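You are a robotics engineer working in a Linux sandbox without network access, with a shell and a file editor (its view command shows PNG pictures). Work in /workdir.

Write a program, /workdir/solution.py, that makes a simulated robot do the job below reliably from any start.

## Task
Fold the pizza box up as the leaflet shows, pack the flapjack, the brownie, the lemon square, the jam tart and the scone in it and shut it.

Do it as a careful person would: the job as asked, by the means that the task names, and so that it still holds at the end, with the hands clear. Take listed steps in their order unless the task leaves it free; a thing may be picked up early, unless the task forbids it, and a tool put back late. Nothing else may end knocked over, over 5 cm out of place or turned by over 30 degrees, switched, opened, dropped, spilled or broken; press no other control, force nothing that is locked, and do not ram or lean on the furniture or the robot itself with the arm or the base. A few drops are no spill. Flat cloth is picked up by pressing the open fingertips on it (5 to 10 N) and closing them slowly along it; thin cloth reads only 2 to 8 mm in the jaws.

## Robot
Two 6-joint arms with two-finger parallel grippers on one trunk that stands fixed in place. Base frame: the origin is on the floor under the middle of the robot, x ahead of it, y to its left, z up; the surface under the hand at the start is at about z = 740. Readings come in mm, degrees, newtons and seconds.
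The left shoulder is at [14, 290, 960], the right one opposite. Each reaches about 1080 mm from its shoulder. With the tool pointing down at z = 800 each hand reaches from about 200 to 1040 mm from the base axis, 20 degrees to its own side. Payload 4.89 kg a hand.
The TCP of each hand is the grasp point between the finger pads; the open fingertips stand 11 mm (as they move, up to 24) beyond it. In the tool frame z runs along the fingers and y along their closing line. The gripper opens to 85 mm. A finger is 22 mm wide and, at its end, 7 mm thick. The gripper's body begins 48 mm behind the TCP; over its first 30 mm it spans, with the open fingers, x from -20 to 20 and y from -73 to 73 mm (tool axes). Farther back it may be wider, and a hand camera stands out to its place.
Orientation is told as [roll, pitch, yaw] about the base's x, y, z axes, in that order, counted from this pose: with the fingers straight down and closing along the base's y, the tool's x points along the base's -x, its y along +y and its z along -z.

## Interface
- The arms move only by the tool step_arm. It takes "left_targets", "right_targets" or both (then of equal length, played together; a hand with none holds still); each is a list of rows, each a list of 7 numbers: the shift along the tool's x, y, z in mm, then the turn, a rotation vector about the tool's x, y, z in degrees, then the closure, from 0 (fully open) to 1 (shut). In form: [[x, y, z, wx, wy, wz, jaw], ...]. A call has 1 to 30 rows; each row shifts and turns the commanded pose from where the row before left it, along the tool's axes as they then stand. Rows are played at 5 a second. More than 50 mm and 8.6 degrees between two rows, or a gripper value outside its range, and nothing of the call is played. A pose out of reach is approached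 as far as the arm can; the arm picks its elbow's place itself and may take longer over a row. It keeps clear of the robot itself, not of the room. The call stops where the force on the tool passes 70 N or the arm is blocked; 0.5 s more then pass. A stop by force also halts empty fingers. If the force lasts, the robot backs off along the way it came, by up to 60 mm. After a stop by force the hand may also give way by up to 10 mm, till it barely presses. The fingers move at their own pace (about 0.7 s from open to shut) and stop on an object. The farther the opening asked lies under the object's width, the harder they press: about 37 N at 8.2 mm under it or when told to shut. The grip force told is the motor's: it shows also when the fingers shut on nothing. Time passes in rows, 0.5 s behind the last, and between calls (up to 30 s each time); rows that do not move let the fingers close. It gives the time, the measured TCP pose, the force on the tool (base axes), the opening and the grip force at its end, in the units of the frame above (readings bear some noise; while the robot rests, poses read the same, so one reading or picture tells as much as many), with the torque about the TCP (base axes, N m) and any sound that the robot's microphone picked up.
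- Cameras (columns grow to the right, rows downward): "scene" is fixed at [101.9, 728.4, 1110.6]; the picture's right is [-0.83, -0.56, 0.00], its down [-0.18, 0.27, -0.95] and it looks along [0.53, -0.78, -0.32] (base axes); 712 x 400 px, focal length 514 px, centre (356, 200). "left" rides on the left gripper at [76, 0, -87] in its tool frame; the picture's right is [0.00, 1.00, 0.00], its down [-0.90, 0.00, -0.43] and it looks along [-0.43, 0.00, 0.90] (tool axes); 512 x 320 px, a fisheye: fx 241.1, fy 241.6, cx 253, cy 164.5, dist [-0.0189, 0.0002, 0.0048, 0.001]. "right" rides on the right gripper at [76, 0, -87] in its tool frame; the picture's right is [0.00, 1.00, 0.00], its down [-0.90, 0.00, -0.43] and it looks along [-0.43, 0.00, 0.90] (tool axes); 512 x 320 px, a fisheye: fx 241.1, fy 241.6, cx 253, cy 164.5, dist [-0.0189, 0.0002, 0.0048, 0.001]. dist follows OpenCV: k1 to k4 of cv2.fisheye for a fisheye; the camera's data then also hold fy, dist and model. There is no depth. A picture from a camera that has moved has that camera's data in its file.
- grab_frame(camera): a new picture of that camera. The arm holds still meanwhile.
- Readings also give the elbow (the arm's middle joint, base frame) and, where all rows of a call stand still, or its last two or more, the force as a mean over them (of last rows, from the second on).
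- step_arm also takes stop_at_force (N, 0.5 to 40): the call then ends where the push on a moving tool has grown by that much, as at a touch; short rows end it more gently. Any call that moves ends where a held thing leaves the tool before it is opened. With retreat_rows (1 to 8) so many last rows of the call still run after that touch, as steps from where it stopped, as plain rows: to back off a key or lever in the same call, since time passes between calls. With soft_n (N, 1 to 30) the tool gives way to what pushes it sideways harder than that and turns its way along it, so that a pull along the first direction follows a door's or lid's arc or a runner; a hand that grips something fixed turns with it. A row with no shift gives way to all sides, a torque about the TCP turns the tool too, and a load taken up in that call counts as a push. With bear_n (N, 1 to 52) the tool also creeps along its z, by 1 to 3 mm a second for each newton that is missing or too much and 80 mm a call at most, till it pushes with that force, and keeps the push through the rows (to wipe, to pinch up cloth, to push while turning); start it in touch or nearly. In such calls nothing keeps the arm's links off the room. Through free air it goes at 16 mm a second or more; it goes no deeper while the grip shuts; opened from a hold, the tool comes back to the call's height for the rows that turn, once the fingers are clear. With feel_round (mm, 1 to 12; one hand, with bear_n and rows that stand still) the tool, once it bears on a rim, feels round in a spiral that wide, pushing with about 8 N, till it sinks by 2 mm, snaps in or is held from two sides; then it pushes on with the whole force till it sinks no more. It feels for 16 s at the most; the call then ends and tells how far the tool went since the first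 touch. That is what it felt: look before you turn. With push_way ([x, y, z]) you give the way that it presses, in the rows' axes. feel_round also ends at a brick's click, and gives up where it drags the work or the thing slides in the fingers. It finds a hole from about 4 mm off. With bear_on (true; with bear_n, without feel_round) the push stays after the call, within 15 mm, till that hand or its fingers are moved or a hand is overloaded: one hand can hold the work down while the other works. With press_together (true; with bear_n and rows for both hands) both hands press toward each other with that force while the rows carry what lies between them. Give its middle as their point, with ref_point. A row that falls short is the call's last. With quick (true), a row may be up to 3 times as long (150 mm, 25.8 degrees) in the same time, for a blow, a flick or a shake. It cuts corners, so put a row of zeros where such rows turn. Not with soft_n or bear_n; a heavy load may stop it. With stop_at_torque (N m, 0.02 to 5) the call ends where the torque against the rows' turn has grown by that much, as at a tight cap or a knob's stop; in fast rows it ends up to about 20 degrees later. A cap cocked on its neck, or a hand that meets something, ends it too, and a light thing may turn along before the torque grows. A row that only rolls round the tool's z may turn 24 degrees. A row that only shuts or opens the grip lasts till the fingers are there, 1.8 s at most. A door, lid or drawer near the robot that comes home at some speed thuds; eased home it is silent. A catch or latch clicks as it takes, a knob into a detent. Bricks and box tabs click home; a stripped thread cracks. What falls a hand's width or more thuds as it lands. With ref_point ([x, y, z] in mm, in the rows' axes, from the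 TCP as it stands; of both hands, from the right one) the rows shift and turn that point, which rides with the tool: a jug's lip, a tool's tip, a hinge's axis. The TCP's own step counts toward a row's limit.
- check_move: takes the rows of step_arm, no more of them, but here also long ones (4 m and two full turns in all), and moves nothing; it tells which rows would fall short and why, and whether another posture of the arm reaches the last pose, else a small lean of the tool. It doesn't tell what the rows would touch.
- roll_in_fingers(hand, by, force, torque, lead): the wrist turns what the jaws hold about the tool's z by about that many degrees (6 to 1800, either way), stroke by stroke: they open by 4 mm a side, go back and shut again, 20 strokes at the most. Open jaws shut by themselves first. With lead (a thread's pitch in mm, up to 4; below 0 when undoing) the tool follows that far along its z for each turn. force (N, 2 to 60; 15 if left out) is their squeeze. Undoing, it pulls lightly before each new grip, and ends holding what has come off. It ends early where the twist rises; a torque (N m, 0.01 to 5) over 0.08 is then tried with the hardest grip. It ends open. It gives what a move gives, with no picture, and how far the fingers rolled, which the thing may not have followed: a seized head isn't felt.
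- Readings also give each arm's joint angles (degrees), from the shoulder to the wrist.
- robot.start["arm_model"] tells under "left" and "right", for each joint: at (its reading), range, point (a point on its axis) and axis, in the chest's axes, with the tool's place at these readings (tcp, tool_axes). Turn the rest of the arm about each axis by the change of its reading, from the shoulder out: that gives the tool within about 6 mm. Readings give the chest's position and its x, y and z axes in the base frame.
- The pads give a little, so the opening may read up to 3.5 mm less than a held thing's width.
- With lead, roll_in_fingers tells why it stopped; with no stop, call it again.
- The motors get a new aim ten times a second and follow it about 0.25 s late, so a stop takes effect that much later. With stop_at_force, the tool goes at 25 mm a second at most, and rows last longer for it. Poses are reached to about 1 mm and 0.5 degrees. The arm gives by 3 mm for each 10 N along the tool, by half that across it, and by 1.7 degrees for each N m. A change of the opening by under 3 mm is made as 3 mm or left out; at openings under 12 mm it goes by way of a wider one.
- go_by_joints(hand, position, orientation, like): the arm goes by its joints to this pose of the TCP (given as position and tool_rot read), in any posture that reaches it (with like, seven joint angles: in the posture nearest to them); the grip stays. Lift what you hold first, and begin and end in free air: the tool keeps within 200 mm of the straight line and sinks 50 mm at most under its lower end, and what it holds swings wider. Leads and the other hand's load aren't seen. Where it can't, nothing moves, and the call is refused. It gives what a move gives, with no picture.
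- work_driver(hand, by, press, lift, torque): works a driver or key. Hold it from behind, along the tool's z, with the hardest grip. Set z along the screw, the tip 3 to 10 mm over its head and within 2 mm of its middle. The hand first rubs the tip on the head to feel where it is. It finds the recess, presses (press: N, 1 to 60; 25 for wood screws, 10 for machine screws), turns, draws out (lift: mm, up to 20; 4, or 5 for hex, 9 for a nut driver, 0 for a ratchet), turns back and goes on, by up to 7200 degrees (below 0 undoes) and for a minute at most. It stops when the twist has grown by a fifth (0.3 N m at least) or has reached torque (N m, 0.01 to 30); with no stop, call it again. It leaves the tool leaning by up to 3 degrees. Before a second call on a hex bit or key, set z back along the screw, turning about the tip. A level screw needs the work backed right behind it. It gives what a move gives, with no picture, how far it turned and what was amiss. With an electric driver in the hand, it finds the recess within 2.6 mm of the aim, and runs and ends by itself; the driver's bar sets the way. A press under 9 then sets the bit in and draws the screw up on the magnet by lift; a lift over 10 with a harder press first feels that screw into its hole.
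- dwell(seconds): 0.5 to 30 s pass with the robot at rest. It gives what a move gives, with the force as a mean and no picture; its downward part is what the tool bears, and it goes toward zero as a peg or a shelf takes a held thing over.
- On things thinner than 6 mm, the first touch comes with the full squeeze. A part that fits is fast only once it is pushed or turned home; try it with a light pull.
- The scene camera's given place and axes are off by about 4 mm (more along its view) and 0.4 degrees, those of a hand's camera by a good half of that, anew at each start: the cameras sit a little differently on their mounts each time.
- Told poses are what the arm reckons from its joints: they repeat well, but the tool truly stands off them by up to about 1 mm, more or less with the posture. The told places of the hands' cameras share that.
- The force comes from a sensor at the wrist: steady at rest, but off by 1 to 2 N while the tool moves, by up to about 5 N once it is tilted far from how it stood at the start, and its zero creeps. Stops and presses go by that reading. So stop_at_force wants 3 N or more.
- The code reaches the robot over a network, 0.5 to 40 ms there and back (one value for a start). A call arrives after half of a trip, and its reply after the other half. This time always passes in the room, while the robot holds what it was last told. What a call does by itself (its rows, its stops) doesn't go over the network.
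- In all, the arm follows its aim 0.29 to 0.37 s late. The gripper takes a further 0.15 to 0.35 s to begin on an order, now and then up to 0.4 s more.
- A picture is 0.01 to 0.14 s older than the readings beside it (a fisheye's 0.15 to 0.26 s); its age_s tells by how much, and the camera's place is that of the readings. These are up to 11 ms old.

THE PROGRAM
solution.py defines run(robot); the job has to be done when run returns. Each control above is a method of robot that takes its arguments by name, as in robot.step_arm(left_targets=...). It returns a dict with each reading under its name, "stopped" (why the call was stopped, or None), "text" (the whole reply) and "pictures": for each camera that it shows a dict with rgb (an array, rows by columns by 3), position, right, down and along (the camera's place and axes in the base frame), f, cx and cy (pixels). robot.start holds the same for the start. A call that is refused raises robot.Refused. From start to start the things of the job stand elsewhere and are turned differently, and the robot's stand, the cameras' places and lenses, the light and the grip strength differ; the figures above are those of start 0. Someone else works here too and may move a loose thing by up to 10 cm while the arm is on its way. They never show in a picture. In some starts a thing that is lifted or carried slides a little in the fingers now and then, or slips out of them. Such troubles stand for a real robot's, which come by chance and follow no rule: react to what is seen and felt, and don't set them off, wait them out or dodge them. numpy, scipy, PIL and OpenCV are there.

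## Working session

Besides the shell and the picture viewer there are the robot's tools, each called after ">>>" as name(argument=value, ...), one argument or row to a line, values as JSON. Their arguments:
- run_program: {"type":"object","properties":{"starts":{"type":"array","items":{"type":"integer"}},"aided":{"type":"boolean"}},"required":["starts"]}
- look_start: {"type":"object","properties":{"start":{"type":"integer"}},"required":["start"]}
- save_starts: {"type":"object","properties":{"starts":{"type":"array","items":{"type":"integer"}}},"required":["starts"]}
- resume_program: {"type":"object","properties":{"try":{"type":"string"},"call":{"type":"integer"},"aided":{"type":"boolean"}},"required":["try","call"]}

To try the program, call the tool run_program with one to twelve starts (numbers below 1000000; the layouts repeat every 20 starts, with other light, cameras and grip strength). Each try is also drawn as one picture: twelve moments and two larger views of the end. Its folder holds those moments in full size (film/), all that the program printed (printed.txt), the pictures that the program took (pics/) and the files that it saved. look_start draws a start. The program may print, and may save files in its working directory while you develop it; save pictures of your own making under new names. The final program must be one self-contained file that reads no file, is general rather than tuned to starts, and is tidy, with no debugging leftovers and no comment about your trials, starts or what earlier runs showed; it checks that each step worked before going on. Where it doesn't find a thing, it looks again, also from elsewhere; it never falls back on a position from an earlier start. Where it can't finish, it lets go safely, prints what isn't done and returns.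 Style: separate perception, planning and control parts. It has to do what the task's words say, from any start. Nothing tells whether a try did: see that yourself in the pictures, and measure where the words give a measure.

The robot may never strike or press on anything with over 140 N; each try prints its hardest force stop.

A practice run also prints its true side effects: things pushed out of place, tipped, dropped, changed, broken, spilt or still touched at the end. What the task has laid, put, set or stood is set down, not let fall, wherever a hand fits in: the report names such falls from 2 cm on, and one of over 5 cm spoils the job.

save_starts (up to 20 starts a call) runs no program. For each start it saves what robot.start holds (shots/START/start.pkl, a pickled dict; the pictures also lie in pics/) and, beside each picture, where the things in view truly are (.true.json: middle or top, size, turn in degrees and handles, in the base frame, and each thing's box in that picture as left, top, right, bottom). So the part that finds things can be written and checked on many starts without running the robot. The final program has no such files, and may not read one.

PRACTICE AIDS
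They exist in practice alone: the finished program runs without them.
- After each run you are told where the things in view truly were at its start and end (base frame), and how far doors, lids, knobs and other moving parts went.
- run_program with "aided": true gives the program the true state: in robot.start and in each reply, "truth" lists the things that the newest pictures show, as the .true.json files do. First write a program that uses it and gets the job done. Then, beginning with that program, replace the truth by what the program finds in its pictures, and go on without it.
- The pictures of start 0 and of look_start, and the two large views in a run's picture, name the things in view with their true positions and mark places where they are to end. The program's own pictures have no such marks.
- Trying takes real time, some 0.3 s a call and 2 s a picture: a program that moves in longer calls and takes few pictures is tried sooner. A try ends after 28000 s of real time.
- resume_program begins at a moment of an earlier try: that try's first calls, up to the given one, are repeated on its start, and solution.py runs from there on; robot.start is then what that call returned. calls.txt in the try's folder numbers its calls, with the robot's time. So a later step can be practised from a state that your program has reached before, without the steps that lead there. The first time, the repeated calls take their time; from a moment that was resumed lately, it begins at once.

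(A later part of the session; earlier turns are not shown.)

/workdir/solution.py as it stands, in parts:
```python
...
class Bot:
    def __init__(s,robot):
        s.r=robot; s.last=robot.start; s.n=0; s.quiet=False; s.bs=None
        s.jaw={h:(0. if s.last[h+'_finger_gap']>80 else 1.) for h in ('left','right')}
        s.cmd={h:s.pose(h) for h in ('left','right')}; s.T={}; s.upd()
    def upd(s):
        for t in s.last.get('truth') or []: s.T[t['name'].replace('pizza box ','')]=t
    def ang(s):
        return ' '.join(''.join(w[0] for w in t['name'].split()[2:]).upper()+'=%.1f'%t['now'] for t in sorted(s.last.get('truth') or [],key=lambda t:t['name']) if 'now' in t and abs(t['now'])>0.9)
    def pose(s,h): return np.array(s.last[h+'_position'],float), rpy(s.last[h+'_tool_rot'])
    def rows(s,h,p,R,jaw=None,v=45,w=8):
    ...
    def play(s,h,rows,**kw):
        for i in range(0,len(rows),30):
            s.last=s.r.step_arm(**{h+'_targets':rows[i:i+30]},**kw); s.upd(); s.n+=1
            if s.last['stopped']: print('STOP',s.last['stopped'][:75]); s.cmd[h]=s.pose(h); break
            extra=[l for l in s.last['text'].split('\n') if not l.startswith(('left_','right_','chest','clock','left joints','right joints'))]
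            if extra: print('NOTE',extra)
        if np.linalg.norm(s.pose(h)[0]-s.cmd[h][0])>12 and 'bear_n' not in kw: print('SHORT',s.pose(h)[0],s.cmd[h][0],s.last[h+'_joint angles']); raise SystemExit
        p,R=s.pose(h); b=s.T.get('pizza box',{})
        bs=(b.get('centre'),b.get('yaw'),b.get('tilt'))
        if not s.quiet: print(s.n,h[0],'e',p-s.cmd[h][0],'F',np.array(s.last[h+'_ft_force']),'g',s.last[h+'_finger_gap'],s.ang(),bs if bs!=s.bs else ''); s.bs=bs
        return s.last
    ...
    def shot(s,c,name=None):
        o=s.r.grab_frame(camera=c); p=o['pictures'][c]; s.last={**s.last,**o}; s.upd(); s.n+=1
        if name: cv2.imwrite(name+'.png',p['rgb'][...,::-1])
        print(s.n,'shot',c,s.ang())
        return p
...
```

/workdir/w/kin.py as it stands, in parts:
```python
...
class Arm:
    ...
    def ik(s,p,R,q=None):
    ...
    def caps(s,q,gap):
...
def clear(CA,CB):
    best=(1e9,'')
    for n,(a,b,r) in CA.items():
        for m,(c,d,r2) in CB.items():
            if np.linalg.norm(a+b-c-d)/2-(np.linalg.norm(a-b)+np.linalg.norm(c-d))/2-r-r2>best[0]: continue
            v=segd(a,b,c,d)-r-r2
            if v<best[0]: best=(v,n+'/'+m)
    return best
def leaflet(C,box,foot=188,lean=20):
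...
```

View /workdir/w/t.png

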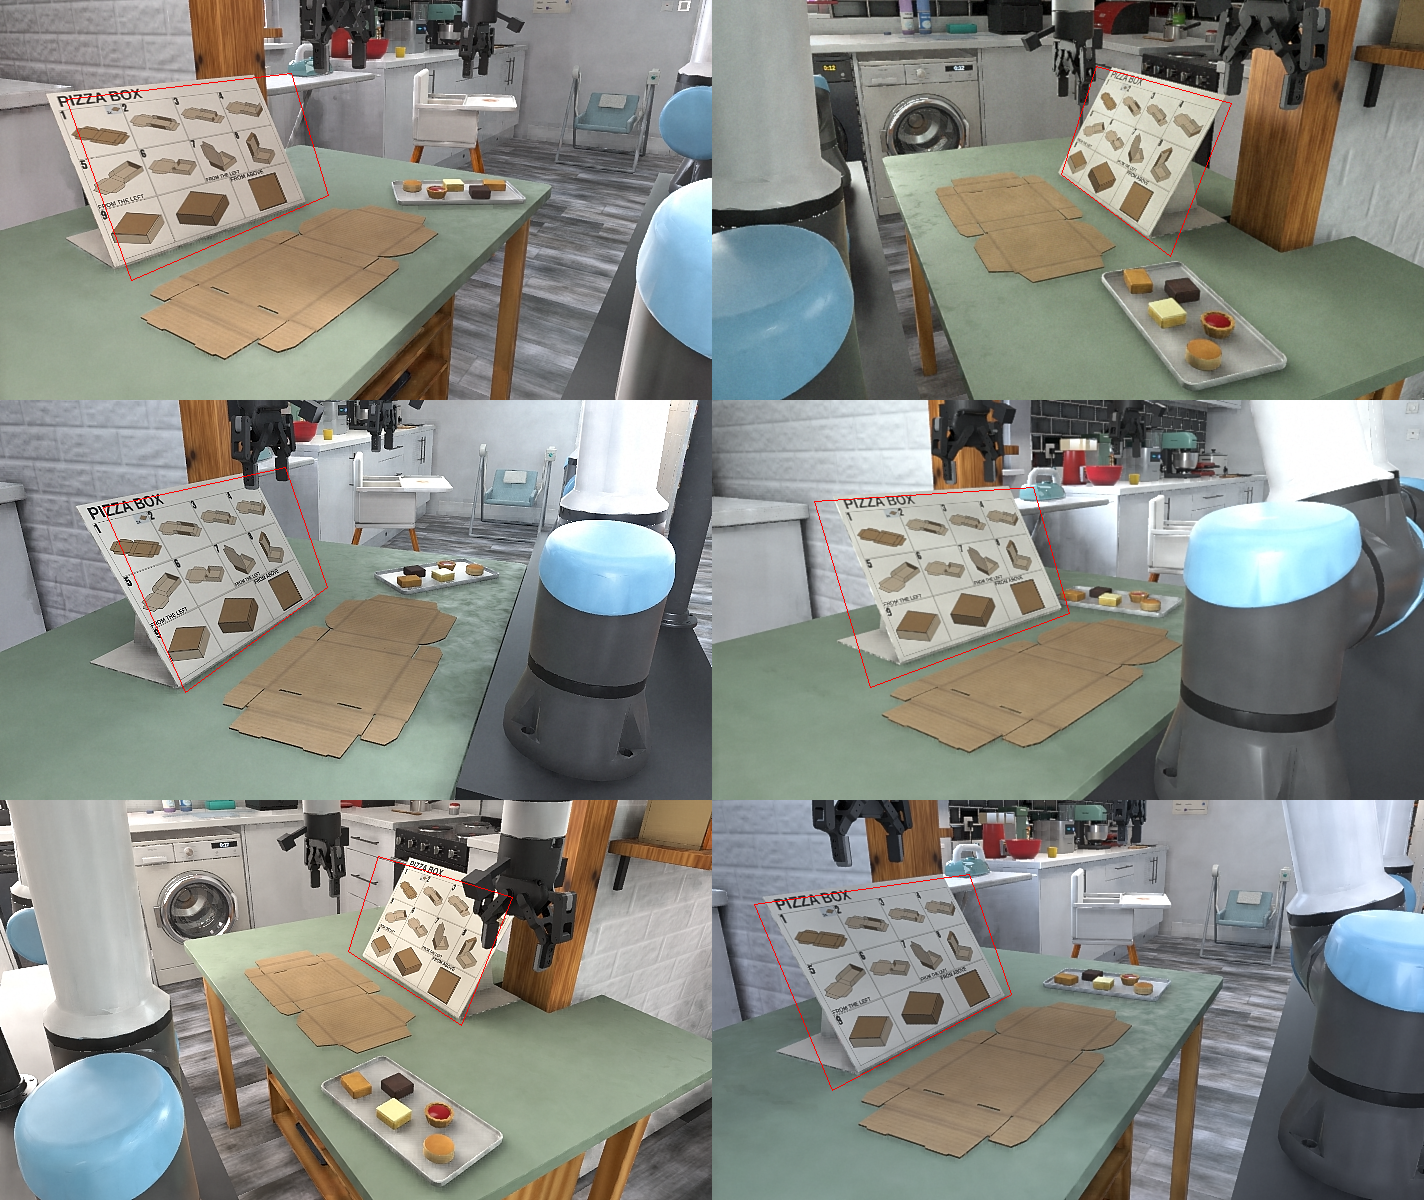

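```bash
cd /workdir/w
cat > ctl.py <<'EOF'
import numpy as np, cv2
from scipy.spatial.transform import Rotation as Rot
np.set_printoptions(precision=1,suppress=True,linewidth=200)
DOWN=np.diag([-1.,1.,-1.]); OPEN=85.3; CARD=2.75
class Trouble(Exception): pass
def sind(a): return np.sin(np.radians(a))
def cosd(a): return np.cos(np.radians(a))
def turn(x=0.,y=0.,z=0.): return Rot.from_rotvec([x,y,z],degrees=True).as_matrix()
def facing(yaw,lean_x=0.,lean_y=0.): return turn(-lean_y,lean_x)@turn(z=yaw)@DOWN
def tip_length(gap): return np.sqrt(57.15**2-(gap/2-6.7)**2)-32.85
class Pose:
    def __init__(s,p,R,gap): s.p=np.array(p,float); s.R=R; s.gap=float(gap)
    def shifted(s,x=0.,y=0.,z=0.,gap=None): return Pose(s.p+[x,y,z],s.R,s.gap if gap is None else gap)
def at_tip(point,R,gap,toward=None):
    side=0. if toward is None else np.sign(R[:,1]@toward)*gap/2
    return Pose(np.array(point,float)-R@[0,side,tip_length(gap)],R,gap)
class Frame:
    def __init__(s,x,y,z,yaw): s.o=np.array([x,y,z],float); s.yaw=yaw; s.R=turn(z=yaw)
    def point(s,p): return s.o+np.asarray(p,float)@s.R.T
    def local(s,p): return (np.asarray(p,float)-s.o)@s.R
    def pose(s,q): return Pose(s.point(q.p),s.R@q.R,q.gap)
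    def poses(s,qs): return [s.pose(q) for q in qs]
class Rig:
    def __init__(s,robot):
        s.robot=robot; s.now=robot.start; s.T={}; s.n=0; s.upd()
        s.aim={h:s.pose(h) for h in ('left','right')}
        for q in s.aim.values():
            if q.gap<2: q.gap=0.
    def upd(s):
        for t in s.now.get('truth') or []: s.T[t['name'].replace('pizza box ','')]=t
    def pose(s,h):
        return Pose(s.now[h+'_position'],Rot.from_euler('xyz',s.now[h+'_tool_rot'],degrees=True).as_matrix()@DOWN,min(OPEN,s.now[h+'_finger_gap']))
    def force(s,h): return np.array(s.now.get(h+'_mean force') or s.now[h+'_ft_force'],float)
    def rows(s,h,path,step,spin):
        out=[]; a=s.aim[h]
        for b in path:
            w=Rot.from_matrix(a.R.T@b.R).as_rotvec(degrees=True)
            n=int(max(1,np.ceil(np.linalg.norm(b.p-a.p)/step-1e-6),np.ceil(np.linalg.norm(w)/spin)))
            for i in range(n):
                R=a.R@turn(*(w*i/n))
                out.append([*map(float,R.T@(b.p-a.p)/n),*map(float,w/n),float(np.clip(1-b.gap/OPEN,0,1))])
            a=b
        s.aim[h]=a
        return out
    def play(s,rows,**opt):
        n=max(map(len,rows.values()))
        for h,r in rows.items(): r+=[[0.]*6+[r[-1][6]]]*(n-len(r))
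        for i in range(0,n,30):
            s.now=s.robot.step_arm(**{h+'_targets':r[i:i+30] for h,r in rows.items()},**opt); s.n+=1; s.upd()
            extra=[l for l in s.now['text'].split('\n') if not l.startswith(('left_','right_','chest','clock','left joints','right joints'))]
            if extra: print('  NOTE',s.n,[e[:200] for e in extra])
            if s.now['stopped']:
                for h in rows: s.sync(h)
                return True
            if 'out of reach' in s.now['text']: raise Trouble('reach')
        return False
    def sync(s,h):
        q=s.pose(h); s.aim[h]=Pose(q.p,q.R,s.aim[h].gap)
    def move(s,h,*path,step=48.,spin=8.4,**opt): return s.play({h:s.rows(h,path,step,spin)},**opt)
    def move_both(s,paths,step=48.,spin=8.4,**opt): return s.play({h:s.rows(h,p,step,spin) for h,p in paths.items()},**opt)
    def bear(s,h,newtons,rows=3):
        a=s.aim[h]; s.move(h,*[a]*rows,bear_n=newtons,bear_on=True,push_way=[float(v) for v in a.R.T@[0,0,-1]]); s.sync(h)
    # dev
    def shot(s,c,name=None):
        o=s.robot.grab_frame(camera=c); s.now={**s.now,**o}; s.upd(); s.n+=1
        return o['pictures'][c]
    def ang(s):
        seen={t['name'] for t in s.now.get('truth') or []}
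        return ' '.join(''.join(w[0] for w in k.split()).upper().replace('LS','FAR').replace('RS','NEAR')+'=%.0f'%t['now']+('' if t['name'] in seen else '?') for k,t in sorted(s.T.items()) if 'now' in t and abs(t['now'])>1.5)
    def log(s,tag,h=None):
        b=s.T.get('pizza box',{}); c=b.get('centre',[0,0,0])
        print(s.n,'t%.0f'%s.now['clock'],tag,'' if h is None else 'F%s g%.0f'%(s.force(h),s.now[h+'_finger_gap']),s.ang(),'box',int(c[0]),int(c[1]),b.get('yaw'),b.get('tilt') or '')
    def truebox(s):
        b=s.T['pizza box']; return Frame(b['centre'][0],b['centre'][1],740.,(b['yaw']%360)-180)
EOF
cat > fold.py <<'EOF'
X=np.array([1.,0,0]); Y=np.array([0,1.,0]); Z=np.array([0,0,1.])
class Crease:
    def __init__(s,at,out,width): s.at=np.array([*at,0.]); s.out=np.array(out,float); s.width=width; s.along=np.abs(np.cross(s.out,Z))
    def point(s,u,z,along=0.): return s.at+u*s.out+z*Z+along*s.along
    def tool(s,yaw,lean=4.): return facing(yaw,*(lean*s.out[:2]))
    def finger(s,u,z,along,R,gap=OPEN): return at_tip(s.point(u,z,along),R,gap,s.out)
def pin(rig,box,h,xy,R,N=45):
    q=box.pose(at_tip([*xy,CARD],R,0))
    rig.move(h,q.shifted(z=25),q.shifted(z=8))
    rig.bear(h,N,5); rig.log('pin',h)
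def unpin(rig,h,z=40):
    rig.sync(h); rig.move(h,rig.aim[h].shifted(z=z)); rig.sync(h)
def pry(rig,box,h,cr,along,R,push,peak):
    """friction lift; returns table height and edge position as felt (box frame)"""
    F=lambda u,z: box.pose(cr.finger(u,z,along,R))
    def felt():
        q=rig.pose(h); side=np.sign(R[:,1]@cr.out)*OPEN/2
        p=box.local(q.p+q.R@[0,side,tip_length(OPEN)]); return (p-cr.at)@cr.out,p[2]
    u=cr.width+5
    rig.move(h,F(u,25),F(u,3.5))
    hit=rig.move(h,F(u,-3),step=1.,stop_at_force=3); rig.log('table %s %.2f'%(hit,felt()[1]),h)
    z=(felt()[1] if hit else 0)+.6
    rig.move(h,F(u,z+.6)); f0=rig.force(h)
    rig.move(h,F(cr.width-6,z),step=2.5); rig.log('in u=%.1f z=%.1f'%felt(),h)
    r=cr.width-6
    for a0,a1 in ((0,12),(12,peak)):
        rig.move(h,*[F(r*cosd(a)+0,z+cr.width*sind(a)) for a in np.linspace(a0,a1,int((a1-a0)/4)+1)[1:]]); rig.log('pry u=%.1f z=%.1f'%felt(),h)
    rig.move(h,F(cr.width+3,cr.width*sind(peak)-6),F(cr.width+3,8))
    return z-.6
def sweep_path(cr,along,R,start,peak,gap=OPEN):
    L=cr.width; r=.72*L; out=[]
    for a in np.linspace(start,peak,int((peak-start)/8)+2):
        if a<90: u,z=L*cosd(a)+1.4*sind(a),min(r,L*sind(a)+1.4-10)
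        else: u,z=r*cosd(a)+1.4*sind(a),r*sind(a)+1.4-1.4*cosd(a)
        out.append(cr.finger(u,max(z,3),along,R,gap))
    return out
def ear_path(side,end,R,gap=42):
    xh=93.; yh=88. if end>0 else -89.
    def P(a,b,g,x=xh):
        ref=np.array([side*(x-a+g/2),yh+end*b,48.]); return Pose(ref+R[:,2]*(26-tip_length(g)),R,g)
    sweep=[P(-22,36,gap),P(-4,38,gap),P(10,34,gap),P(20,24,gap),P(27,10,gap),P(29,-4,gap),P(26,-16,gap),P(gap/2+6,-22,gap)]
    pinch=lambda g:P(g/2+1.4,-22,g,86.5)
    return sweep,pinch
EOF
cat > fake.py <<'EOF'
import numpy as np,pickle,json,glob,sys,io,contextlib
from scipy.spatial.transform import Rotation as Rot
from kin import *
R0=np.diag([-1.,1.,-1.])
class Fake:
    class Refused(Exception): pass
    def __init__(s,n):
        d=pickle.load(open(f'/workdir/shots/{n}/start.pkl','rb')); s.d=d
        s.T={t['name']:t for f in glob.glob(f'/workdir/shots/{n}/pics/*.true.json') for t in json.load(open(f))['things']}
        s.box=s.T['pizza box']['centre']; s.arm={h:Arm(d['arm_model'][h],np.array(d['chest position'])) for h in ('left','right')}
        s.cmd={h:(np.array(d[h+'_position']),Rot.from_euler('xyz',d[h+'_tool_rot'],degrees=True).as_matrix()@R0) for h in s.arm}
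        s.gap={h:85.3 for h in s.arm}; s.t=0; s.C={h:s.arm[h].caps(s.arm[h].q,85.3)[0] for h in s.arm}; s.start=s.reply(); s.tag='start'; s.W={}
    def reply(s):
        o={'stopped':None,'text':'clock','clock':s.t,'truth':list(s.T.values()),'pictures':s.d['pictures'],'arm_model':s.d['arm_model']}
        for h in s.arm:
            o[h+'_position']=list(s.cmd[h][0]); o[h+'_tool_rot']=list(Rot.from_matrix(s.cmd[h][1]@R0).as_euler('xyz',degrees=True)); o[h+'_finger_gap']=s.gap[h]; o[h+'_ft_force']=[0,0,0]
            q=s.arm[h].q; o[h+'_joint angles']=[q[0],q[1],0,*q[2:]]
        return o
    def note(s,k,v,w=''):
        k=(s.tag,k)
        if k not in s.W or v<s.W[k][0]: s.W[k]=(v,w)
    def grab_frame(s,camera): return s.reply()
    def dwell(s,seconds): s.t+=seconds; return s.reply()
    def step_arm(s,left_targets=None,right_targets=None,**k):
        rows={h:r for h,r in (('left',left_targets),('right',right_targets)) if r}; lim=3 if k.get('quick') else 1
        for i in range(len(list(rows.values())[0])):
            for h,r in rows.items():
                p,R=s.cmd[h]; r=np.array(r[i]); assert np.linalg.norm(r[:3])<=50*lim and np.linalg.norm(r[3:6])<=8.6*lim
                s.cmd[h]=(p+R@r[:3],R@Rot.from_rotvec(r[3:6],degrees=True).as_matrix()); s.gap[h]=85.3*(1-r[6]); A=s.arm[h]
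                A.q,e=A.ik(*s.cmd[h]); s.C[h],W=A.caps(A.q,s.gap[h]); s.note('ik',1.5-e,h)
                s.note('radius',np.linalg.norm((W-A.P[0])[:2])-280,h); s.note('elbow',A.q[2]-20,h); s.note('wrist',min(A.q[4],180-A.q[4])-15,h); s.note('j7',170-abs(A.q[5]),h)
                s.note('leaflet',*leaflet(s.C[h],s.box))
                s.note('table',*min((min(a[2],b[2])-r-740,n) for n,(a,b,r) in s.C[h].items() if n[:3] not in('pad','bas','lin')))
            s.note('arms',*clear(s.C['left'],s.C['right'])); s.t+=.2
        s.t+=.5
        return s.reply()
if __name__=='__main__':
    src=open('/workdir/solution.py').read(); ns={}; exec(src,ns)
    starts=[int(a) for a in sys.argv[1:]] or [0,1,4,7,9,14,17,18]; W={}
    for n in starts:
        f=Fake(n); ns['stage']=lambda t,f=f:setattr(f,'tag',t)
        with contextlib.redirect_stdout(io.StringIO()): ns['run'](f)
        for k,v in f.W.items():
            if k not in W or v[0]<W[k][0]: W[k]=(*v,n)
    print('time',round(f.t))
    lim={'ik':0,'radius':0,'elbow':0,'wrist':0,'j7':0,'leaflet':10,'table':15,'arms':25}
    for tag in dict.fromkeys(k[0] for k in W):
        print(tag,'|',' | '.join('%s %.0f %s s%d'%(k[1],*v) for k,v in W.items() if k[0]==tag and v[0]<lim[k[1]]))
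EOF
cat > mk.sh <<'EOF'
#!/bin/bash
cd /workdir/w; cat ctl.py fold.py "$@" > ../solution.py; python3 -m py_compile ../solution.py
EOF
chmod +x mk.sh
cat > e1.py <<'EOF'
def stage(t): print('==',t)
def side_wall(rig,h,s,y1,y2,yaw):
    box=rig.truebox(); cr=Crease((s*86.5,0),s*X,48.5); R=cr.tool(yaw)
    rig.move(h,box.pose(cr.finger(55,70,y1,R)))
    pry(rig,box,h,cr,y1,R,16,40); rig.log('rest')
    box=rig.truebox()
    P=box.poses(sweep_path(cr,y2,R,15,139))
    rig.move(h,box.pose(cr.finger(52,5,y2,R)),*P[:5]); rig.log('sweep',h)
    rig.move(h,*P[5:],*[P[-1]]*5); rig.log('peak',h)
    rig.move(h,*P[::-2][1:4],box.pose(cr.finger(25,45,y2,R)),box.pose(cr.finger(25,80,y2,R))); rig.log('rest')
def run(robot):
    rig=Rig(robot); box=rig.truebox()
    stage('far side')
    RH=facing(0,0,-40); LH=facing(-135,10,28)
    rig.move_both({'left':[box.pose(at_tip([93,60,150],facing(-90),OPEN))],'right':[box.pose(at_tip([-30,-120,200],facing(0,0,-30),0)),box.pose(at_tip([-30,-15,60],RH,0))]})
    pin(rig,box,'right',(-30,-15),RH)
    side_wall(rig,'left',1,0,45,-90)
    stage('near side')
    unpin(rig,'right',80); box=rig.truebox()
    rig.move_both({'left':[box.pose(at_tip([25,15,80],LH,0))],'right':[box.pose(at_tip([-93,-80,100],facing(0,0,-30),OPEN)),box.pose(at_tip([-93,-40,80],facing(90,-4),OPEN))]})
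    pin(rig,box,'left',(25,15),LH)
    side_wall(rig,'right',-1,0,-45,90)
    stage('near front ear')
    box=rig.truebox(); sw,pinch=ear_path(-1,1,facing(90,0,-25)); sw=box.poses(sw)
    rig.move('right',box.pose(at_tip([-140,0,90],facing(90,0,-10),42)),sw[0].shifted(z=50),sw[0])
    for q in sw[1:]: rig.move('right',q,step=10); rig.log('ear','right')
    for g in (25,14,8): rig.move('right',box.pose(pinch(g)),box.pose(pinch(g))); rig.log('pinch','right')
    rig.move('right',box.pose(pinch(60)),box.pose(pinch(60)),box.pose(pinch(60)).shifted(z=50)); rig.log('rest')
    rig.shot('scene')
EOF
./mk.sh e1.py && time python3 fake.py
```

```text
time 58
far side | 
near side | 
near front ear | arms 6 sh/w2 s9
real	0m6.217s
user	0m6.264s
sys	0m0.056s
```

>>> run_program(
  starts=[14],
  aided=true,
)

```text
start 14: the program ran to its end; ended at 69 s after 42 calls; force stops 0; side effects: bake box is still touched; picture: runs/022_start14/film.png
truly, at the start (base frame, mm): pizza box middle [445.0, 200.0, 741.0], turned -180.0 degrees; flapjack middle [381.0, -394.0, 753.0], turned 111.0 degrees; pizza box inside top [445.0, 198.0, 743.0], turned -180.0 degrees; brownie middle [395.0, -324.0, 754.0], turned 117.0 degrees; lemon square middle [463.0, -345.0, 754.0], turned 123.0 degrees; jam tart middle [478.0, -276.0, 753.0], turned 129.0 degrees; scone middle [546.0, -296.0, 754.0], turned 135.0 degrees; box leaflet middle [730.0, 49.0, 873.0], turned -89.0 degrees; pizza box left back ear middle [555.0, 85.0, 741.0], turned to 0.0 degrees (shut 90.0, open 0.0); pizza box left side middle [556.0, 200.0, 741.0], turned to 0.0 degrees (shut 90.0, open 0.0); pizza box back wall middle [445.0, 84.0, 741.0], turned to -0.0 degrees (shut 90.0, open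 0.0); pizza box left lid wing middle [546.0, -30.0, 741.0], turned to 0.0 degrees (shut 90.0, open 0.0); cake tray middle [450.0, -322.0, 746.0], turned -59.0 degrees; pizza box lid middle [445.0, -26.0, 741.0], turned to 0.0 degrees (shut 90.0, open 0.0); pizza box left front ear middle [555.0, 317.0, 741.0], turned to -0.0 degrees (shut 90.0, open 0.0); pizza box right back ear middle [335.0, 85.0, 741.0], turned to 0.0 degrees (shut 90.0, open 0.0)
truly, at the end (base frame, mm): pizza box middle [446.0, 200.0, 741.0], turned -180.0 degrees; flapjack middle [381.0, -394.0, 753.0], turned 111.0 degrees; pizza box inside top [446.0, 198.0, 743.0], turned -180.0 degrees; brownie middle [395.0, -324.0, 754.0], turned 117.0 degrees; lemon square middle [463.0, -345.0, 754.0], turned 123.0 degrees; jam tart middle [478.0, -276.0, 753.0], turned 129.0 degrees; scone middle [546.0, -296.0, 754.0], turned 135.0 degrees; pizza box left side middle [557.0, 201.0, 743.0], turned to 4.3 degrees (shut 90.0, open 0.0); pizza box front wall middle [445.0, 316.0, 742.0], turned to 0.0 degrees (shut 90.0, open 0.0); pizza box right front ear middle [335.0, 317.0, 742.0], turned to 0.0 degrees (shut 90.0, open 0.0); pizza box right side middle [336.0, 199.0, 741.0], turned to 0.0 degrees (shut 90.0, open 0.0); pizza box wall top middle [445.0, 343.0, 742.0], turned to 0.0 degrees (shut 90.0, open 0.0); pizza box left front ear middle [556.0, 318.0, 743.0], turned to -0.0 degrees (shut 90.0, open 0.0); pizza box back wall middle [447.0, 84.0, 741.0], turned to 0.0 degrees (shut 90.0, open 0.0); pizza box inner wall middle [445.0, 370.0, 742.0], turned to 0.0 degrees (shut 90.0, open 0.0); pizza box left back ear middle [557.0, 85.0, 743.0], turned to 0.0 degrees (shut 90.0, open 0.0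)
truly, parts that move: pizza box left back ear turns from 90 (shut) to 0 (open) degrees: 0 at the start, 0 to 0 on the way, 0 at the end; pizza box left side turns from 90 (shut) to 0 (open) degrees: 0 at the start, 0 to 13.4 on the way, 4.3 at the end; pizza box back wall turns from 90 (shut) to 0 (open) degrees: -0 at the start, -0 to -0 on the way, 0 at the end; pizza box left lid wing turns from 90 (shut) to 0 (open) degrees: 0 at the start, 0 to 0 on the way, 0 at the end; pizza box lid turns from 90 (shut) to 0 (open) degrees: 0 at the start, 0 to 0 on the way, 0 at the end; pizza box left front ear turns from 90 (shut) to 0 (open) degrees: -0 at the start, -0 to -0 on the way, -0 at the end; pizza box right back ear turns from 90 (shut) to 0 (open) degrees: 0 at the start, 0 to 0 on the way, 0 at the end; pizza box right side turns from 90 (shut) to 0 (open) degrees: 0 at the start, 0 to 0 on the way, 0 at the end
== far side
3 t7 pin F[-2.8 -0.9 24.4] g0  box 445 200 -180.0 
  NOTE 6 ["stopped in row 7 (left hand): the force on the tool changed by as much as was asked; the commanded pose now lies on the row's line, as far along as the tool got"]
6 t12 table True -0.63 F[-0.9  0.8  2.4] g86  box 445 200 -180.0 
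8 t15 in u=47.2 z=1.3 F[13.  -0.6  0.6] g86 FAR=2 box 445 200 -180.0 
9 t16 pry u=45.7 z=10.8 F[11.6 -0.9 -2.4] g86 FAR=13 box 445 200 -180.0 
10 t18 pry u=32.6 z=30.5 F[-0.2  0.3  0. ] g85 FAR=4 box 445 200 -180.0 
11 t20 rest  FAR=4 box 445 200 -180.0 
12 t22 sweep F[ 0.2  0.2 -0.1] g85 FAR=4 box 445 200 -180.0 
13 t26 peak F[0.  0.1 0. ] g85 FAR=4 box 445 200 -180.0 
14 t27 rest  FAR=4 box 445 201 -180.0 
== near side
18 t35 pin F[-6.7 -0.6 31.7] g0 FAR=4 box 445 200 -180.0 
  NOTE 21 ["stopped in row 6 (right hand): the force on the tool changed by as much as was asked; the commanded pose now lies on the row's line, as far along as the tool got"]
21 t40 table True -0.37 F[ 0.4 -0.2  0.1] g85 FAR=4 box 446 200 -180.0 
23 t42 in u=43.5 z=2.0 F[-3.3  0.4  4.5] g85 FAR=4 box 446 200 -180.0 
24 t43 pry u=41.7 z=10.1 F[-0.1 -0.2 -0.6] g85 FAR=4 box 446 200 -180.0 
25 t45 pry u=32.3 z=31.1 F[-0.2 -0.5 -0.1] g85 FAR=4 box 446 200 -180.0 
26 t46 rest  FAR=4 box 446 200 -180.0 
27 t48 sweep F[-0.5  0.  -0.3] g85 FAR=4 box 446 200 -180.0 
28 t52 peak F[-0.2 -0.1  0.3] g85 FAR=4 box 446 200 -180.0 
29 t54 rest  FAR=4 box 446 200 -180.0 
== near front ear
31 t57 ear F[ 0.7  0.9 -1.1] g42 FAR=4 box 446 200 -180.0 
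32 t58 ear F[ 0.7  1.1 -1.3] g42 FAR=4 box 446 200 -180.0 
33 t59 ear F[ 0.5  1.4 -1.9] g42 FAR=4 box 446 200 -180.0 
34 t60 ear F[ 0.   1.4 -1.5] g42 FAR=4 box 446 200 -180.0 
35 t61 ear F[ 0.5  1.7 -1.9] g42 FAR=4 box 446 200 -180.0 
36 t62 ear F[ 0.3  1.7 -1.8] g42 FAR=4 box 446 200 -180.0 
37 t63 ear F[ 0.3  1.2 -1.7] g42 FAR=4 box 446 200 -180.0 
38 t64 pinch F[ 0.3  1.7 -1.9] g26 FAR=4 box 446 200 -180.0 
39 t66 pinch F[ 0.1  1.2 -1.8] g14 FAR=4 box 446 200 -180.0 
40 t67 pinch F[ 0.7  1.2 -1.5] g9 FAR=4 box 446 200 -180.0 
41 t69 rest  FAR=4 box 446 200 -180.0
```

```bash
cd /workdir/w && python3 - <<'EOF'
s=open('fold.py').read()
i=s.index('def pin('); j=s.index('def sweep_path')
s=s[:i]+'''def pin(rig,box,h,xy,R,N=45):
    q=box.pose(at_tip([*xy,CARD],R,0))
    rig.move(h,q.shifted(z=25),q.shifted(z=8),q.shifted(z=2),q.shifted(z=-3),q.shifted(z=-7))
    rig.bear(h,N,6); rig.log('pin',h)
def unpin(rig,h,z=40):
    rig.sync(h); rig.move(h,rig.aim[h].shifted(z=z)); rig.sync(h)
def pry(rig,box,h,cr,along,R,push,peak):
    F=lambda u,z: box.pose(cr.finger(u,z,along,R))
    def felt():
        q=rig.pose(h); side=np.sign(R[:,1]@cr.out)*OPEN/2
        p=box.local(q.p+q.R@[0,side,tip_length(OPEN)]); return (p-cr.at)@cr.out,p[2]
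    w=cr.width; out=box.R@cr.out
    rig.move(h,F(w+4,20),F(w+4,5),F(w+4,5),F(w+4,5)); f0=rig.force(h)
    r=w-push/2.2
    rig.move(h,F(w+4,1),F(w+3,-2),F(w,-2),F(w-3,-2),F(r,-2),F(r,-2)); rig.log('in u=%.1f z=%.1f'%felt(),h)
    rig.move(h,F(r,1),F(r,4),F(r,4),F(r,4)); rig.log('up u=%.1f z=%.1f'%felt(),h)
    r-=np.clip((push-(rig.force(h)-f0)@out)/2.2,-3,4)
    for a0,a1 in ((5,20),(20,peak)):
        rig.move(h,*[F(r*cosd(a)+0,r*sind(a)) for a in np.linspace(a0,a1,int((a1-a0)/5)+1)]); rig.log('pry u=%.1f z=%.1f'%felt(),h)
    rig.move(h,F(w*cosd(peak)+4,w*sind(peak)),F(w+3,w*sind(peak)-6),F(w+3,8))
'''+s[j:]
open('fold.py','w').write(s)
EOF
sed -i 's/pry(rig,box,h,cr,y1,R,16,40)/pry(rig,box,h,cr,y1,R,19,40)/' e1.py; ./mk.sh e1.py
```

```text
(no output)
```

>>> run_program(
  starts=[14],
  aided=true,
)

```text
start 14: the program ran to its end; ended at 68 s after 40 calls; force stops 1, the hardest at 70 N; side effects: bake box is still touched; picture: runs/023_start14/film.png
truly, at the start (base frame, mm): pizza box middle [445.0, 200.0, 741.0], turned -180.0 degrees; flapjack middle [381.0, -394.0, 753.0], turned 111.0 degrees; pizza box inside top [445.0, 198.0, 743.0], turned -180.0 degrees; brownie middle [395.0, -324.0, 754.0], turned 117.0 degrees; lemon square middle [463.0, -345.0, 754.0], turned 123.0 degrees; jam tart middle [478.0, -276.0, 753.0], turned 129.0 degrees; scone middle [546.0, -296.0, 754.0], turned 135.0 degrees; box leaflet middle [730.0, 49.0, 873.0], turned -89.0 degrees; pizza box left back ear middle [555.0, 85.0, 741.0], turned to 0.0 degrees (shut 90.0, open 0.0); pizza box left side middle [556.0, 200.0, 741.0], turned to 0.0 degrees (shut 90.0, open 0.0); pizza box back wall middle [445.0, 84.0, 741.0], turned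 to -0.0 degrees (shut 90.0, open 0.0); pizza box left lid wing middle [546.0, -30.0, 741.0], turned to 0.0 degrees (shut 90.0, open 0.0); cake tray middle [450.0, -322.0, 746.0], turned -59.0 degrees; pizza box lid middle [445.0, -26.0, 741.0], turned to 0.0 degrees (shut 90.0, open 0.0); pizza box left front ear middle [555.0, 317.0, 741.0], turned to -0.0 degrees (shut 90.0, open 0.0); pizza box right back ear middle [335.0, 85.0, 741.0], turned to 0.0 degrees (shut 90.0, open 0.0)
truly, at the end (base frame, mm): pizza box middle [451.0, 201.0, 741.0], turned -179.0 degrees; flapjack middle [381.0, -394.0, 753.0], turned 111.0 degrees; pizza box inside top [451.0, 199.0, 743.0], turned -179.0 degrees; brownie middle [395.0, -324.0, 754.0], turned 117.0 degrees; lemon square middle [463.0, -345.0, 754.0], turned 123.0 degrees; jam tart middle [478.0, -276.0, 753.0], turned 129.0 degrees; scone middle [546.0, -296.0, 754.0], turned 135.0 degrees; pizza box left side middle [546.0, 202.0, 764.0], turned to 68.6 degrees (shut 90.0, open 0.0); pizza box front wall middle [450.0, 317.0, 742.0], turned to 0.0 degrees (shut 90.0, open 0.0); pizza box right front ear middle [339.0, 317.0, 742.0], turned to 0.0 degrees (shut 90.0, open 0.0); pizza box left front ear middle [545.0, 320.0, 764.0], turned to -0.0 degrees (shut 90.0, open 0.0); pizza box right side middle [340.0, 200.0, 742.0], turned to 1.0 degrees (shut 90.0, open 0.0); pizza box wall top middle [449.0, 344.0, 742.0], turned to -0.0 degrees (shut 90.0, open 0.0); pizza box back wall middle [452.0, 85.0, 741.0], turned to 0.0 degrees (shut 90.0, open 0.0); pizza box inner wall middle [449.0, 371.0, 742.0], turned to -0.0 degrees (shut 90.0, open 0.0); pizza box left back ear middle [548.0, 87.0, 764.0], turned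 to 0.0 degrees (shut 90.0, open 0.0)
truly, parts that move: pizza box left back ear turns from 90 (shut) to 0 (open) degrees: 0 at the start, 0 to 0 on the way, 0 at the end; pizza box left side turns from 90 (shut) to 0 (open) degrees: 0 at the start, 0 to 131.2 on the way, 68.6 at the end; pizza box back wall turns from 90 (shut) to 0 (open) degrees: -0 at the start, -0 to -0 on the way, 0 at the end; pizza box left lid wing turns from 90 (shut) to 0 (open) degrees: 0 at the start, 0 to 0 on the way, 0 at the end; pizza box lid turns from 90 (shut) to 0 (open) degrees: 0 at the start, 0 to 0 on the way, 0 at the end; pizza box left front ear turns from 90 (shut) to 0 (open) degrees: -0 at the start, -0 to -0 on the way, -0 at the end; pizza box right back ear turns from 90 (shut) to 0 (open) degrees: 0 at the start, 0 to 0 on the way, 0 at the end; pizza box right side turns from 90 (shut) to 0 (open) degrees: 0 at the start, 0 to 4.5 on the way, 1 at the end
45 200 -180.0 
11 t20 sweep F[ 6.1  0.9 -1.7] g85 FAR=38 box 445 200 -180.0 
12 t24 peak F[2.1 0.8 5. ] g85 FAR=131 box 445 201 -180.0 
13 t26 rest  FAR=69 box 445 201 -180.0 
== near side
17 t35 pin F[-9.5 -2.1 43.5] g0 FAR=69 box 445 200 -180.0 
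20 t40 in u=44.9 z=-0.6 F[-14.1  -0.6   3.3] g86 FAR=69 box 448 201 -179.0 
21 t41 up u=44.0 z=3.2 F[-11.1  -0.1  -0.7] g86 FAR=69 NEAR=4 box 448 201 -179.0 
  NOTE 22 ['stops so far: 1, the hardest at 70 N', 'stopped in row 2 (left hand): the force on the tool passed its limit at 70 N (the readings are from after the stop); the commanded pose is now the measured one']
22 t42 pry u=42.6 z=2.9 F[-0.4 -0.3  0.4] g85 FAR=69 box 451 201 -179.0 
  NOTE 23 ['stops so far: 1, the hardest at 70 N']
23 t45 pry u=28.8 z=22.9 F[-0.5 -0.3 -0.9] g85 FAR=69 box 451 201 -179.0 
  NOTE 24 ['stops so far: 1, the hardest at 70 N']
24 t46 rest  FAR=69 box 451 201 -179.0 
  NOTE 25 ['stops so far: 1, the hardest at 70 N']
25 t48 sweep F[-0.6 -0.2 -0.3] g85 FAR=69 box 451 201 -179.0 
  NOTE 26 ['stops so far: 1, the hardest at 70 N']
26 t52 peak F[-0.4 -0.   0.2] g85 FAR=69 box 451 201 -179.0 
  NOTE 27 ['stops so far: 1, the hardest at 70 N']
27 t53 rest  FAR=69 box 451 201 -179.0 
== near front ear
  NOTE 28 ['stops so far: 1, the hardest at 70 N']
  NOTE 29 ['stops so far: 1, the hardest at 70 N']
29 t56 ear F[ 0.1  1.5 -1.4] g42 FAR=69 box 451 201 -179.0 
  NOTE 30 ['stops so far: 1, the hardest at 70 N']
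30 t58 ear F[ 0.3  1.4 -2. ] g42 FAR=69 box 451 201 -179.0 
  NOTE 31 ['stops so far: 1, the hardest at 70 N']
31 t58 ear F[ 0.5  1.3 -1.6] g42 FAR=69 box 451 201 -179.0 
  NOTE 32 ['stops so far: 1, the hardest at 70 N']
32 t60 ear F[ 0.1  1.7 -1.6] g42 FAR=69 box 451 201 -179.0 
  NOTE 33 ['stops so far: 1, the hardest at 70 N']
33 t60 ear F[ 0.3  1.6 -1.5] g42 FAR=69 box 451 201 -179.0 
  NOTE 34 ['stops so far: 1, the hardest at 70 N']
34 t62 ear F[ 0.8  2.5 -1.3] g42 FAR=69 box 451 201 -179.0 
  NOTE 35 ['stops so far: 1, the hardest at 70 N']
35 t62 ear F[ 0.6  1.5 -1.7] g42 FAR=69 box 451 201 -179.0 
  NOTE 36 ['stops so far: 1, the hardest at 70 N']
36 t64 pinch F[ 0.4  1.8 -1.3] g25 FAR=69 box 451 201 -179.0 
  NOTE 37 ['stops so far: 1, the hardest at 70 N']
37 t65 pinch F[ 0.8  1.7 -1.6] g14 FAR=69 box 451 201 -179.0 
  NOTE 38 ['stops so far: 1, the hardest at 70 N']
38 t67 pinch F[ 0.5  1.7 -1.8] g8 FAR=69 box 451 201 -179.0 
  NOTE 39 ['stops so far: 1, the hardest at 70 N']
39 t68 rest  FAR=69 box 451 201 -179.0
```

```bash
cd /workdir; head -14 runs/023_start14/printed.txt
```

```text
== far side
3 t7 pin F[-4.8 -2.2 41.1] g0  box 445 200 -180.0 
6 t13 in u=46.7 z=0.9 F[19.2 -1.5  0.3] g86 FAR=2 box 445 200 -180.0 
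7 t14 up u=46.2 z=6.7 F[15.8  0.6 -0.2] g86 FAR=9 box 445 200 -180.0 
8 t16 pry u=43.0 z=17.1 F[19.2 -1.1  1.8] g86 FAR=22 box 445 200 -180.0 
9 t17 pry u=35.6 z=29.5 F[14.2  0.9  4.7] g86 FAR=39 box 445 200 -180.0 
10 t19 rest  FAR=14 box 445 200 -180.0 
11 t20 sweep F[ 6.1  0.9 -1.7] g85 FAR=38 box 445 200 -180.0 
12 t24 peak F[2.1 0.8 5. ] g85 FAR=131 box 445 201 -180.0 
13 t26 rest  FAR=69 box 445 201 -180.0 
== near side
17 t35 pin F[-9.5 -2.1 43.5] g0 FAR=69 box 445 200 -180.0 
20 t40 in u=44.9 z=-0.6 F[-14.1  -0.6   3.3] g86 FAR=69 box 448 201 -179.0 
21 t41 up u=44.0 z=3.2 F[-11.1  -0.1  -0.7] g86 FAR=69 NEAR=4 box 448 201 -179.0 
```

View /workdir/runs/023_start14/film.png

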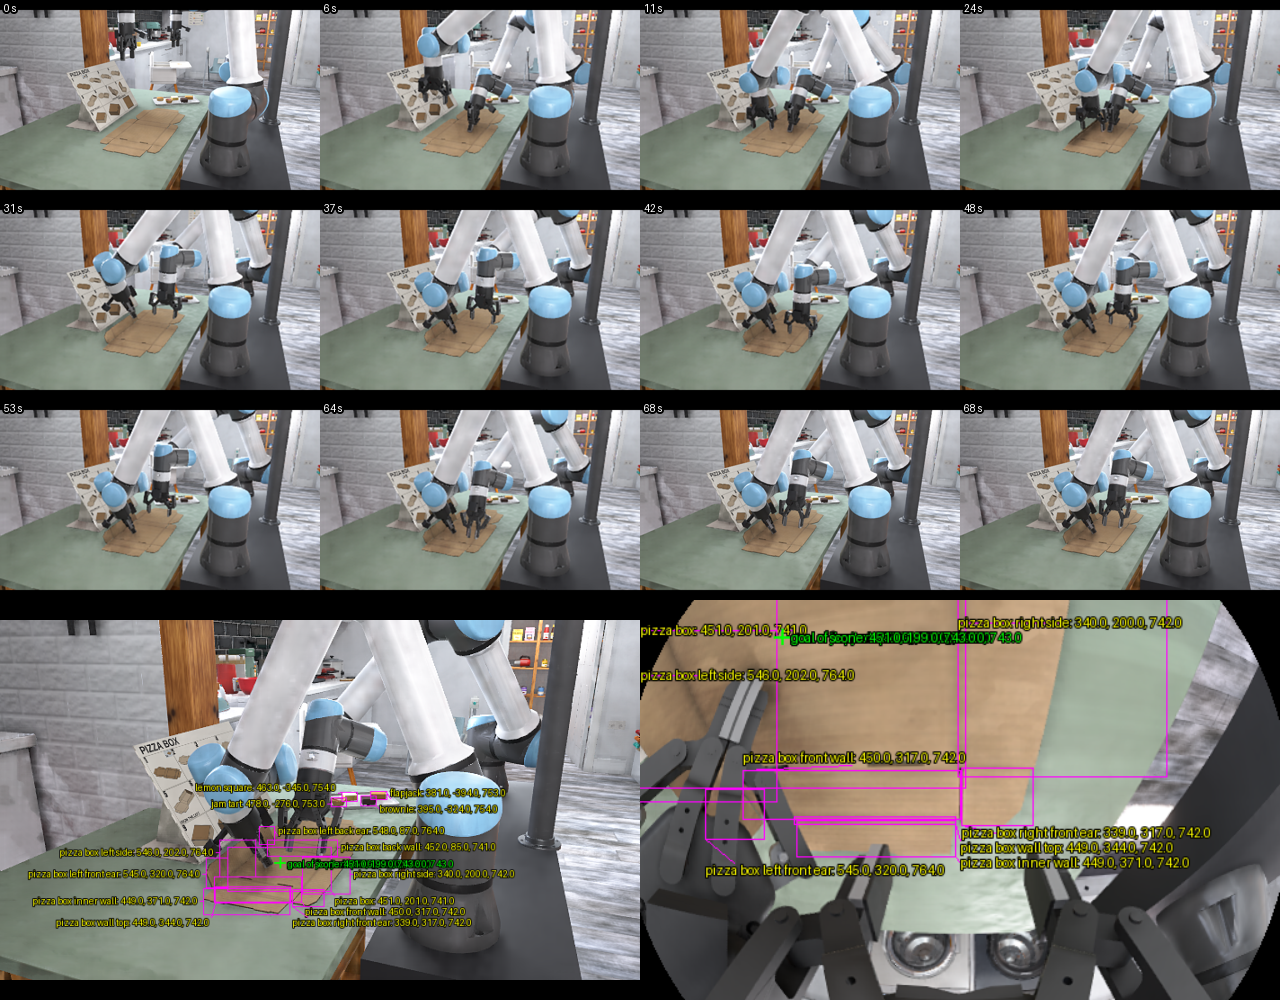

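```bash
cd /workdir/w && python3 - <<'EOF'
s=open('ctl.py').read()
s=s.replace("'left joints','right joints'))]","'left joints','right joints','stops so far'))]")
s=s.replace("""                for h in rows: s.sync(h)
                return True""","""                for h in rows: s.sync(h)
                if 'stop_at_force' not in opt: raise Trouble('stop')
                return True""")
open('ctl.py','w').write(s)
s=open('fold.py').read()
s=s.replace("N=45","N=40").replace("q.shifted(z=-7))","q.shifted(z=-8))").replace("rig.bear(h,N,6)","rig.bear(h,N,5)")
s+='''def felt(rig,box,h,cr):
    q=rig.pose(h); side=np.sign(q.R[:,1]@box.R@cr.out)*q.gap/2
    p=box.local(q.p+q.R@[0,side,tip_length(q.gap)]); return (p-cr.at)@cr.out,p[2]
'''
open('fold.py','w').write(s)
s=open('e1.py').read()
s=s.replace("LH=facing(-135,10,28)","LH=facing(-165,0,35)").replace("R,15,139","R,15,156").replace("rig.log('peak',h)","rig.log('peak %.1f %.1f'%felt(rig,box,h,cr),h)").replace("facing(90,0,-25)","facing(90,0,-30)")
s=s.replace("def run(robot):\n    rig=Rig(robot); box=rig.truebox()","def run(robot):\n    rig=Rig(robot)\n    try: work(rig)\n    except Trouble as e: print('TROUBLE',e); rig.log('end')\ndef work(rig):\n    box=rig.truebox()")
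open('e1.py','w').write(s)
EOF
./mk.sh e1.py; python3 fake.py 0 1 2 3 4 9 17 18 19
```

```text
time 59
far side | 
near side | ik -94 left s1 | j7 -5 left s0 | arms 21 upper/w3 s9
near front ear | arms 0 sh/w2 s9
```

```bash
cd /workdir/w && python3 - <<'EOF'
s=open('e1.py').read()
s=s.replace("LH=facing(-165,0,35)","LH=facing(0,0,35)")
s=s.replace("""    box=rig.truebox(); sw,pinch=ear_path(-1,1,facing(90,0,-30)); sw=box.poses(sw)
""","""    box=rig.truebox(); sw,pinch=ear_path(-1,1,facing(90,0,-LEAN)); sw=box.poses(sw)
    unpin(rig,'left',20); LH=facing(-110,10,20)
    rig.move('left',box.pose(at_tip([30,15,30],LH,0))); pin(rig,box,'left',(30,15),LH,25)
""")
s='LEAN=40\n'+s
open('e1.py','w').write(s)
EOF
./mk.sh e1.py; python3 fake.py 0 1 2 3 4 9 17 18 19
```

```text
time 66
far side | 
near side | arms 20 link-1/link-1 s9
near front ear | arms 16 palm/link-1 s9
```

```bash
cd /workdir/w && sed -i 's/facing(90,0,-LEAN)/facing(-90,0,-LEAN)/; s/facing(90,0,-10),42/facing(0,0,-10),42/' e1.py && ./mk.sh e1.py; python3 fake.py 0 1 2 3 4 9 17 18 19
```

```text
time 70
far side | 
near side | arms 20 link-1/link-1 s9
near front ear | arms -12 sh/cam s9
```

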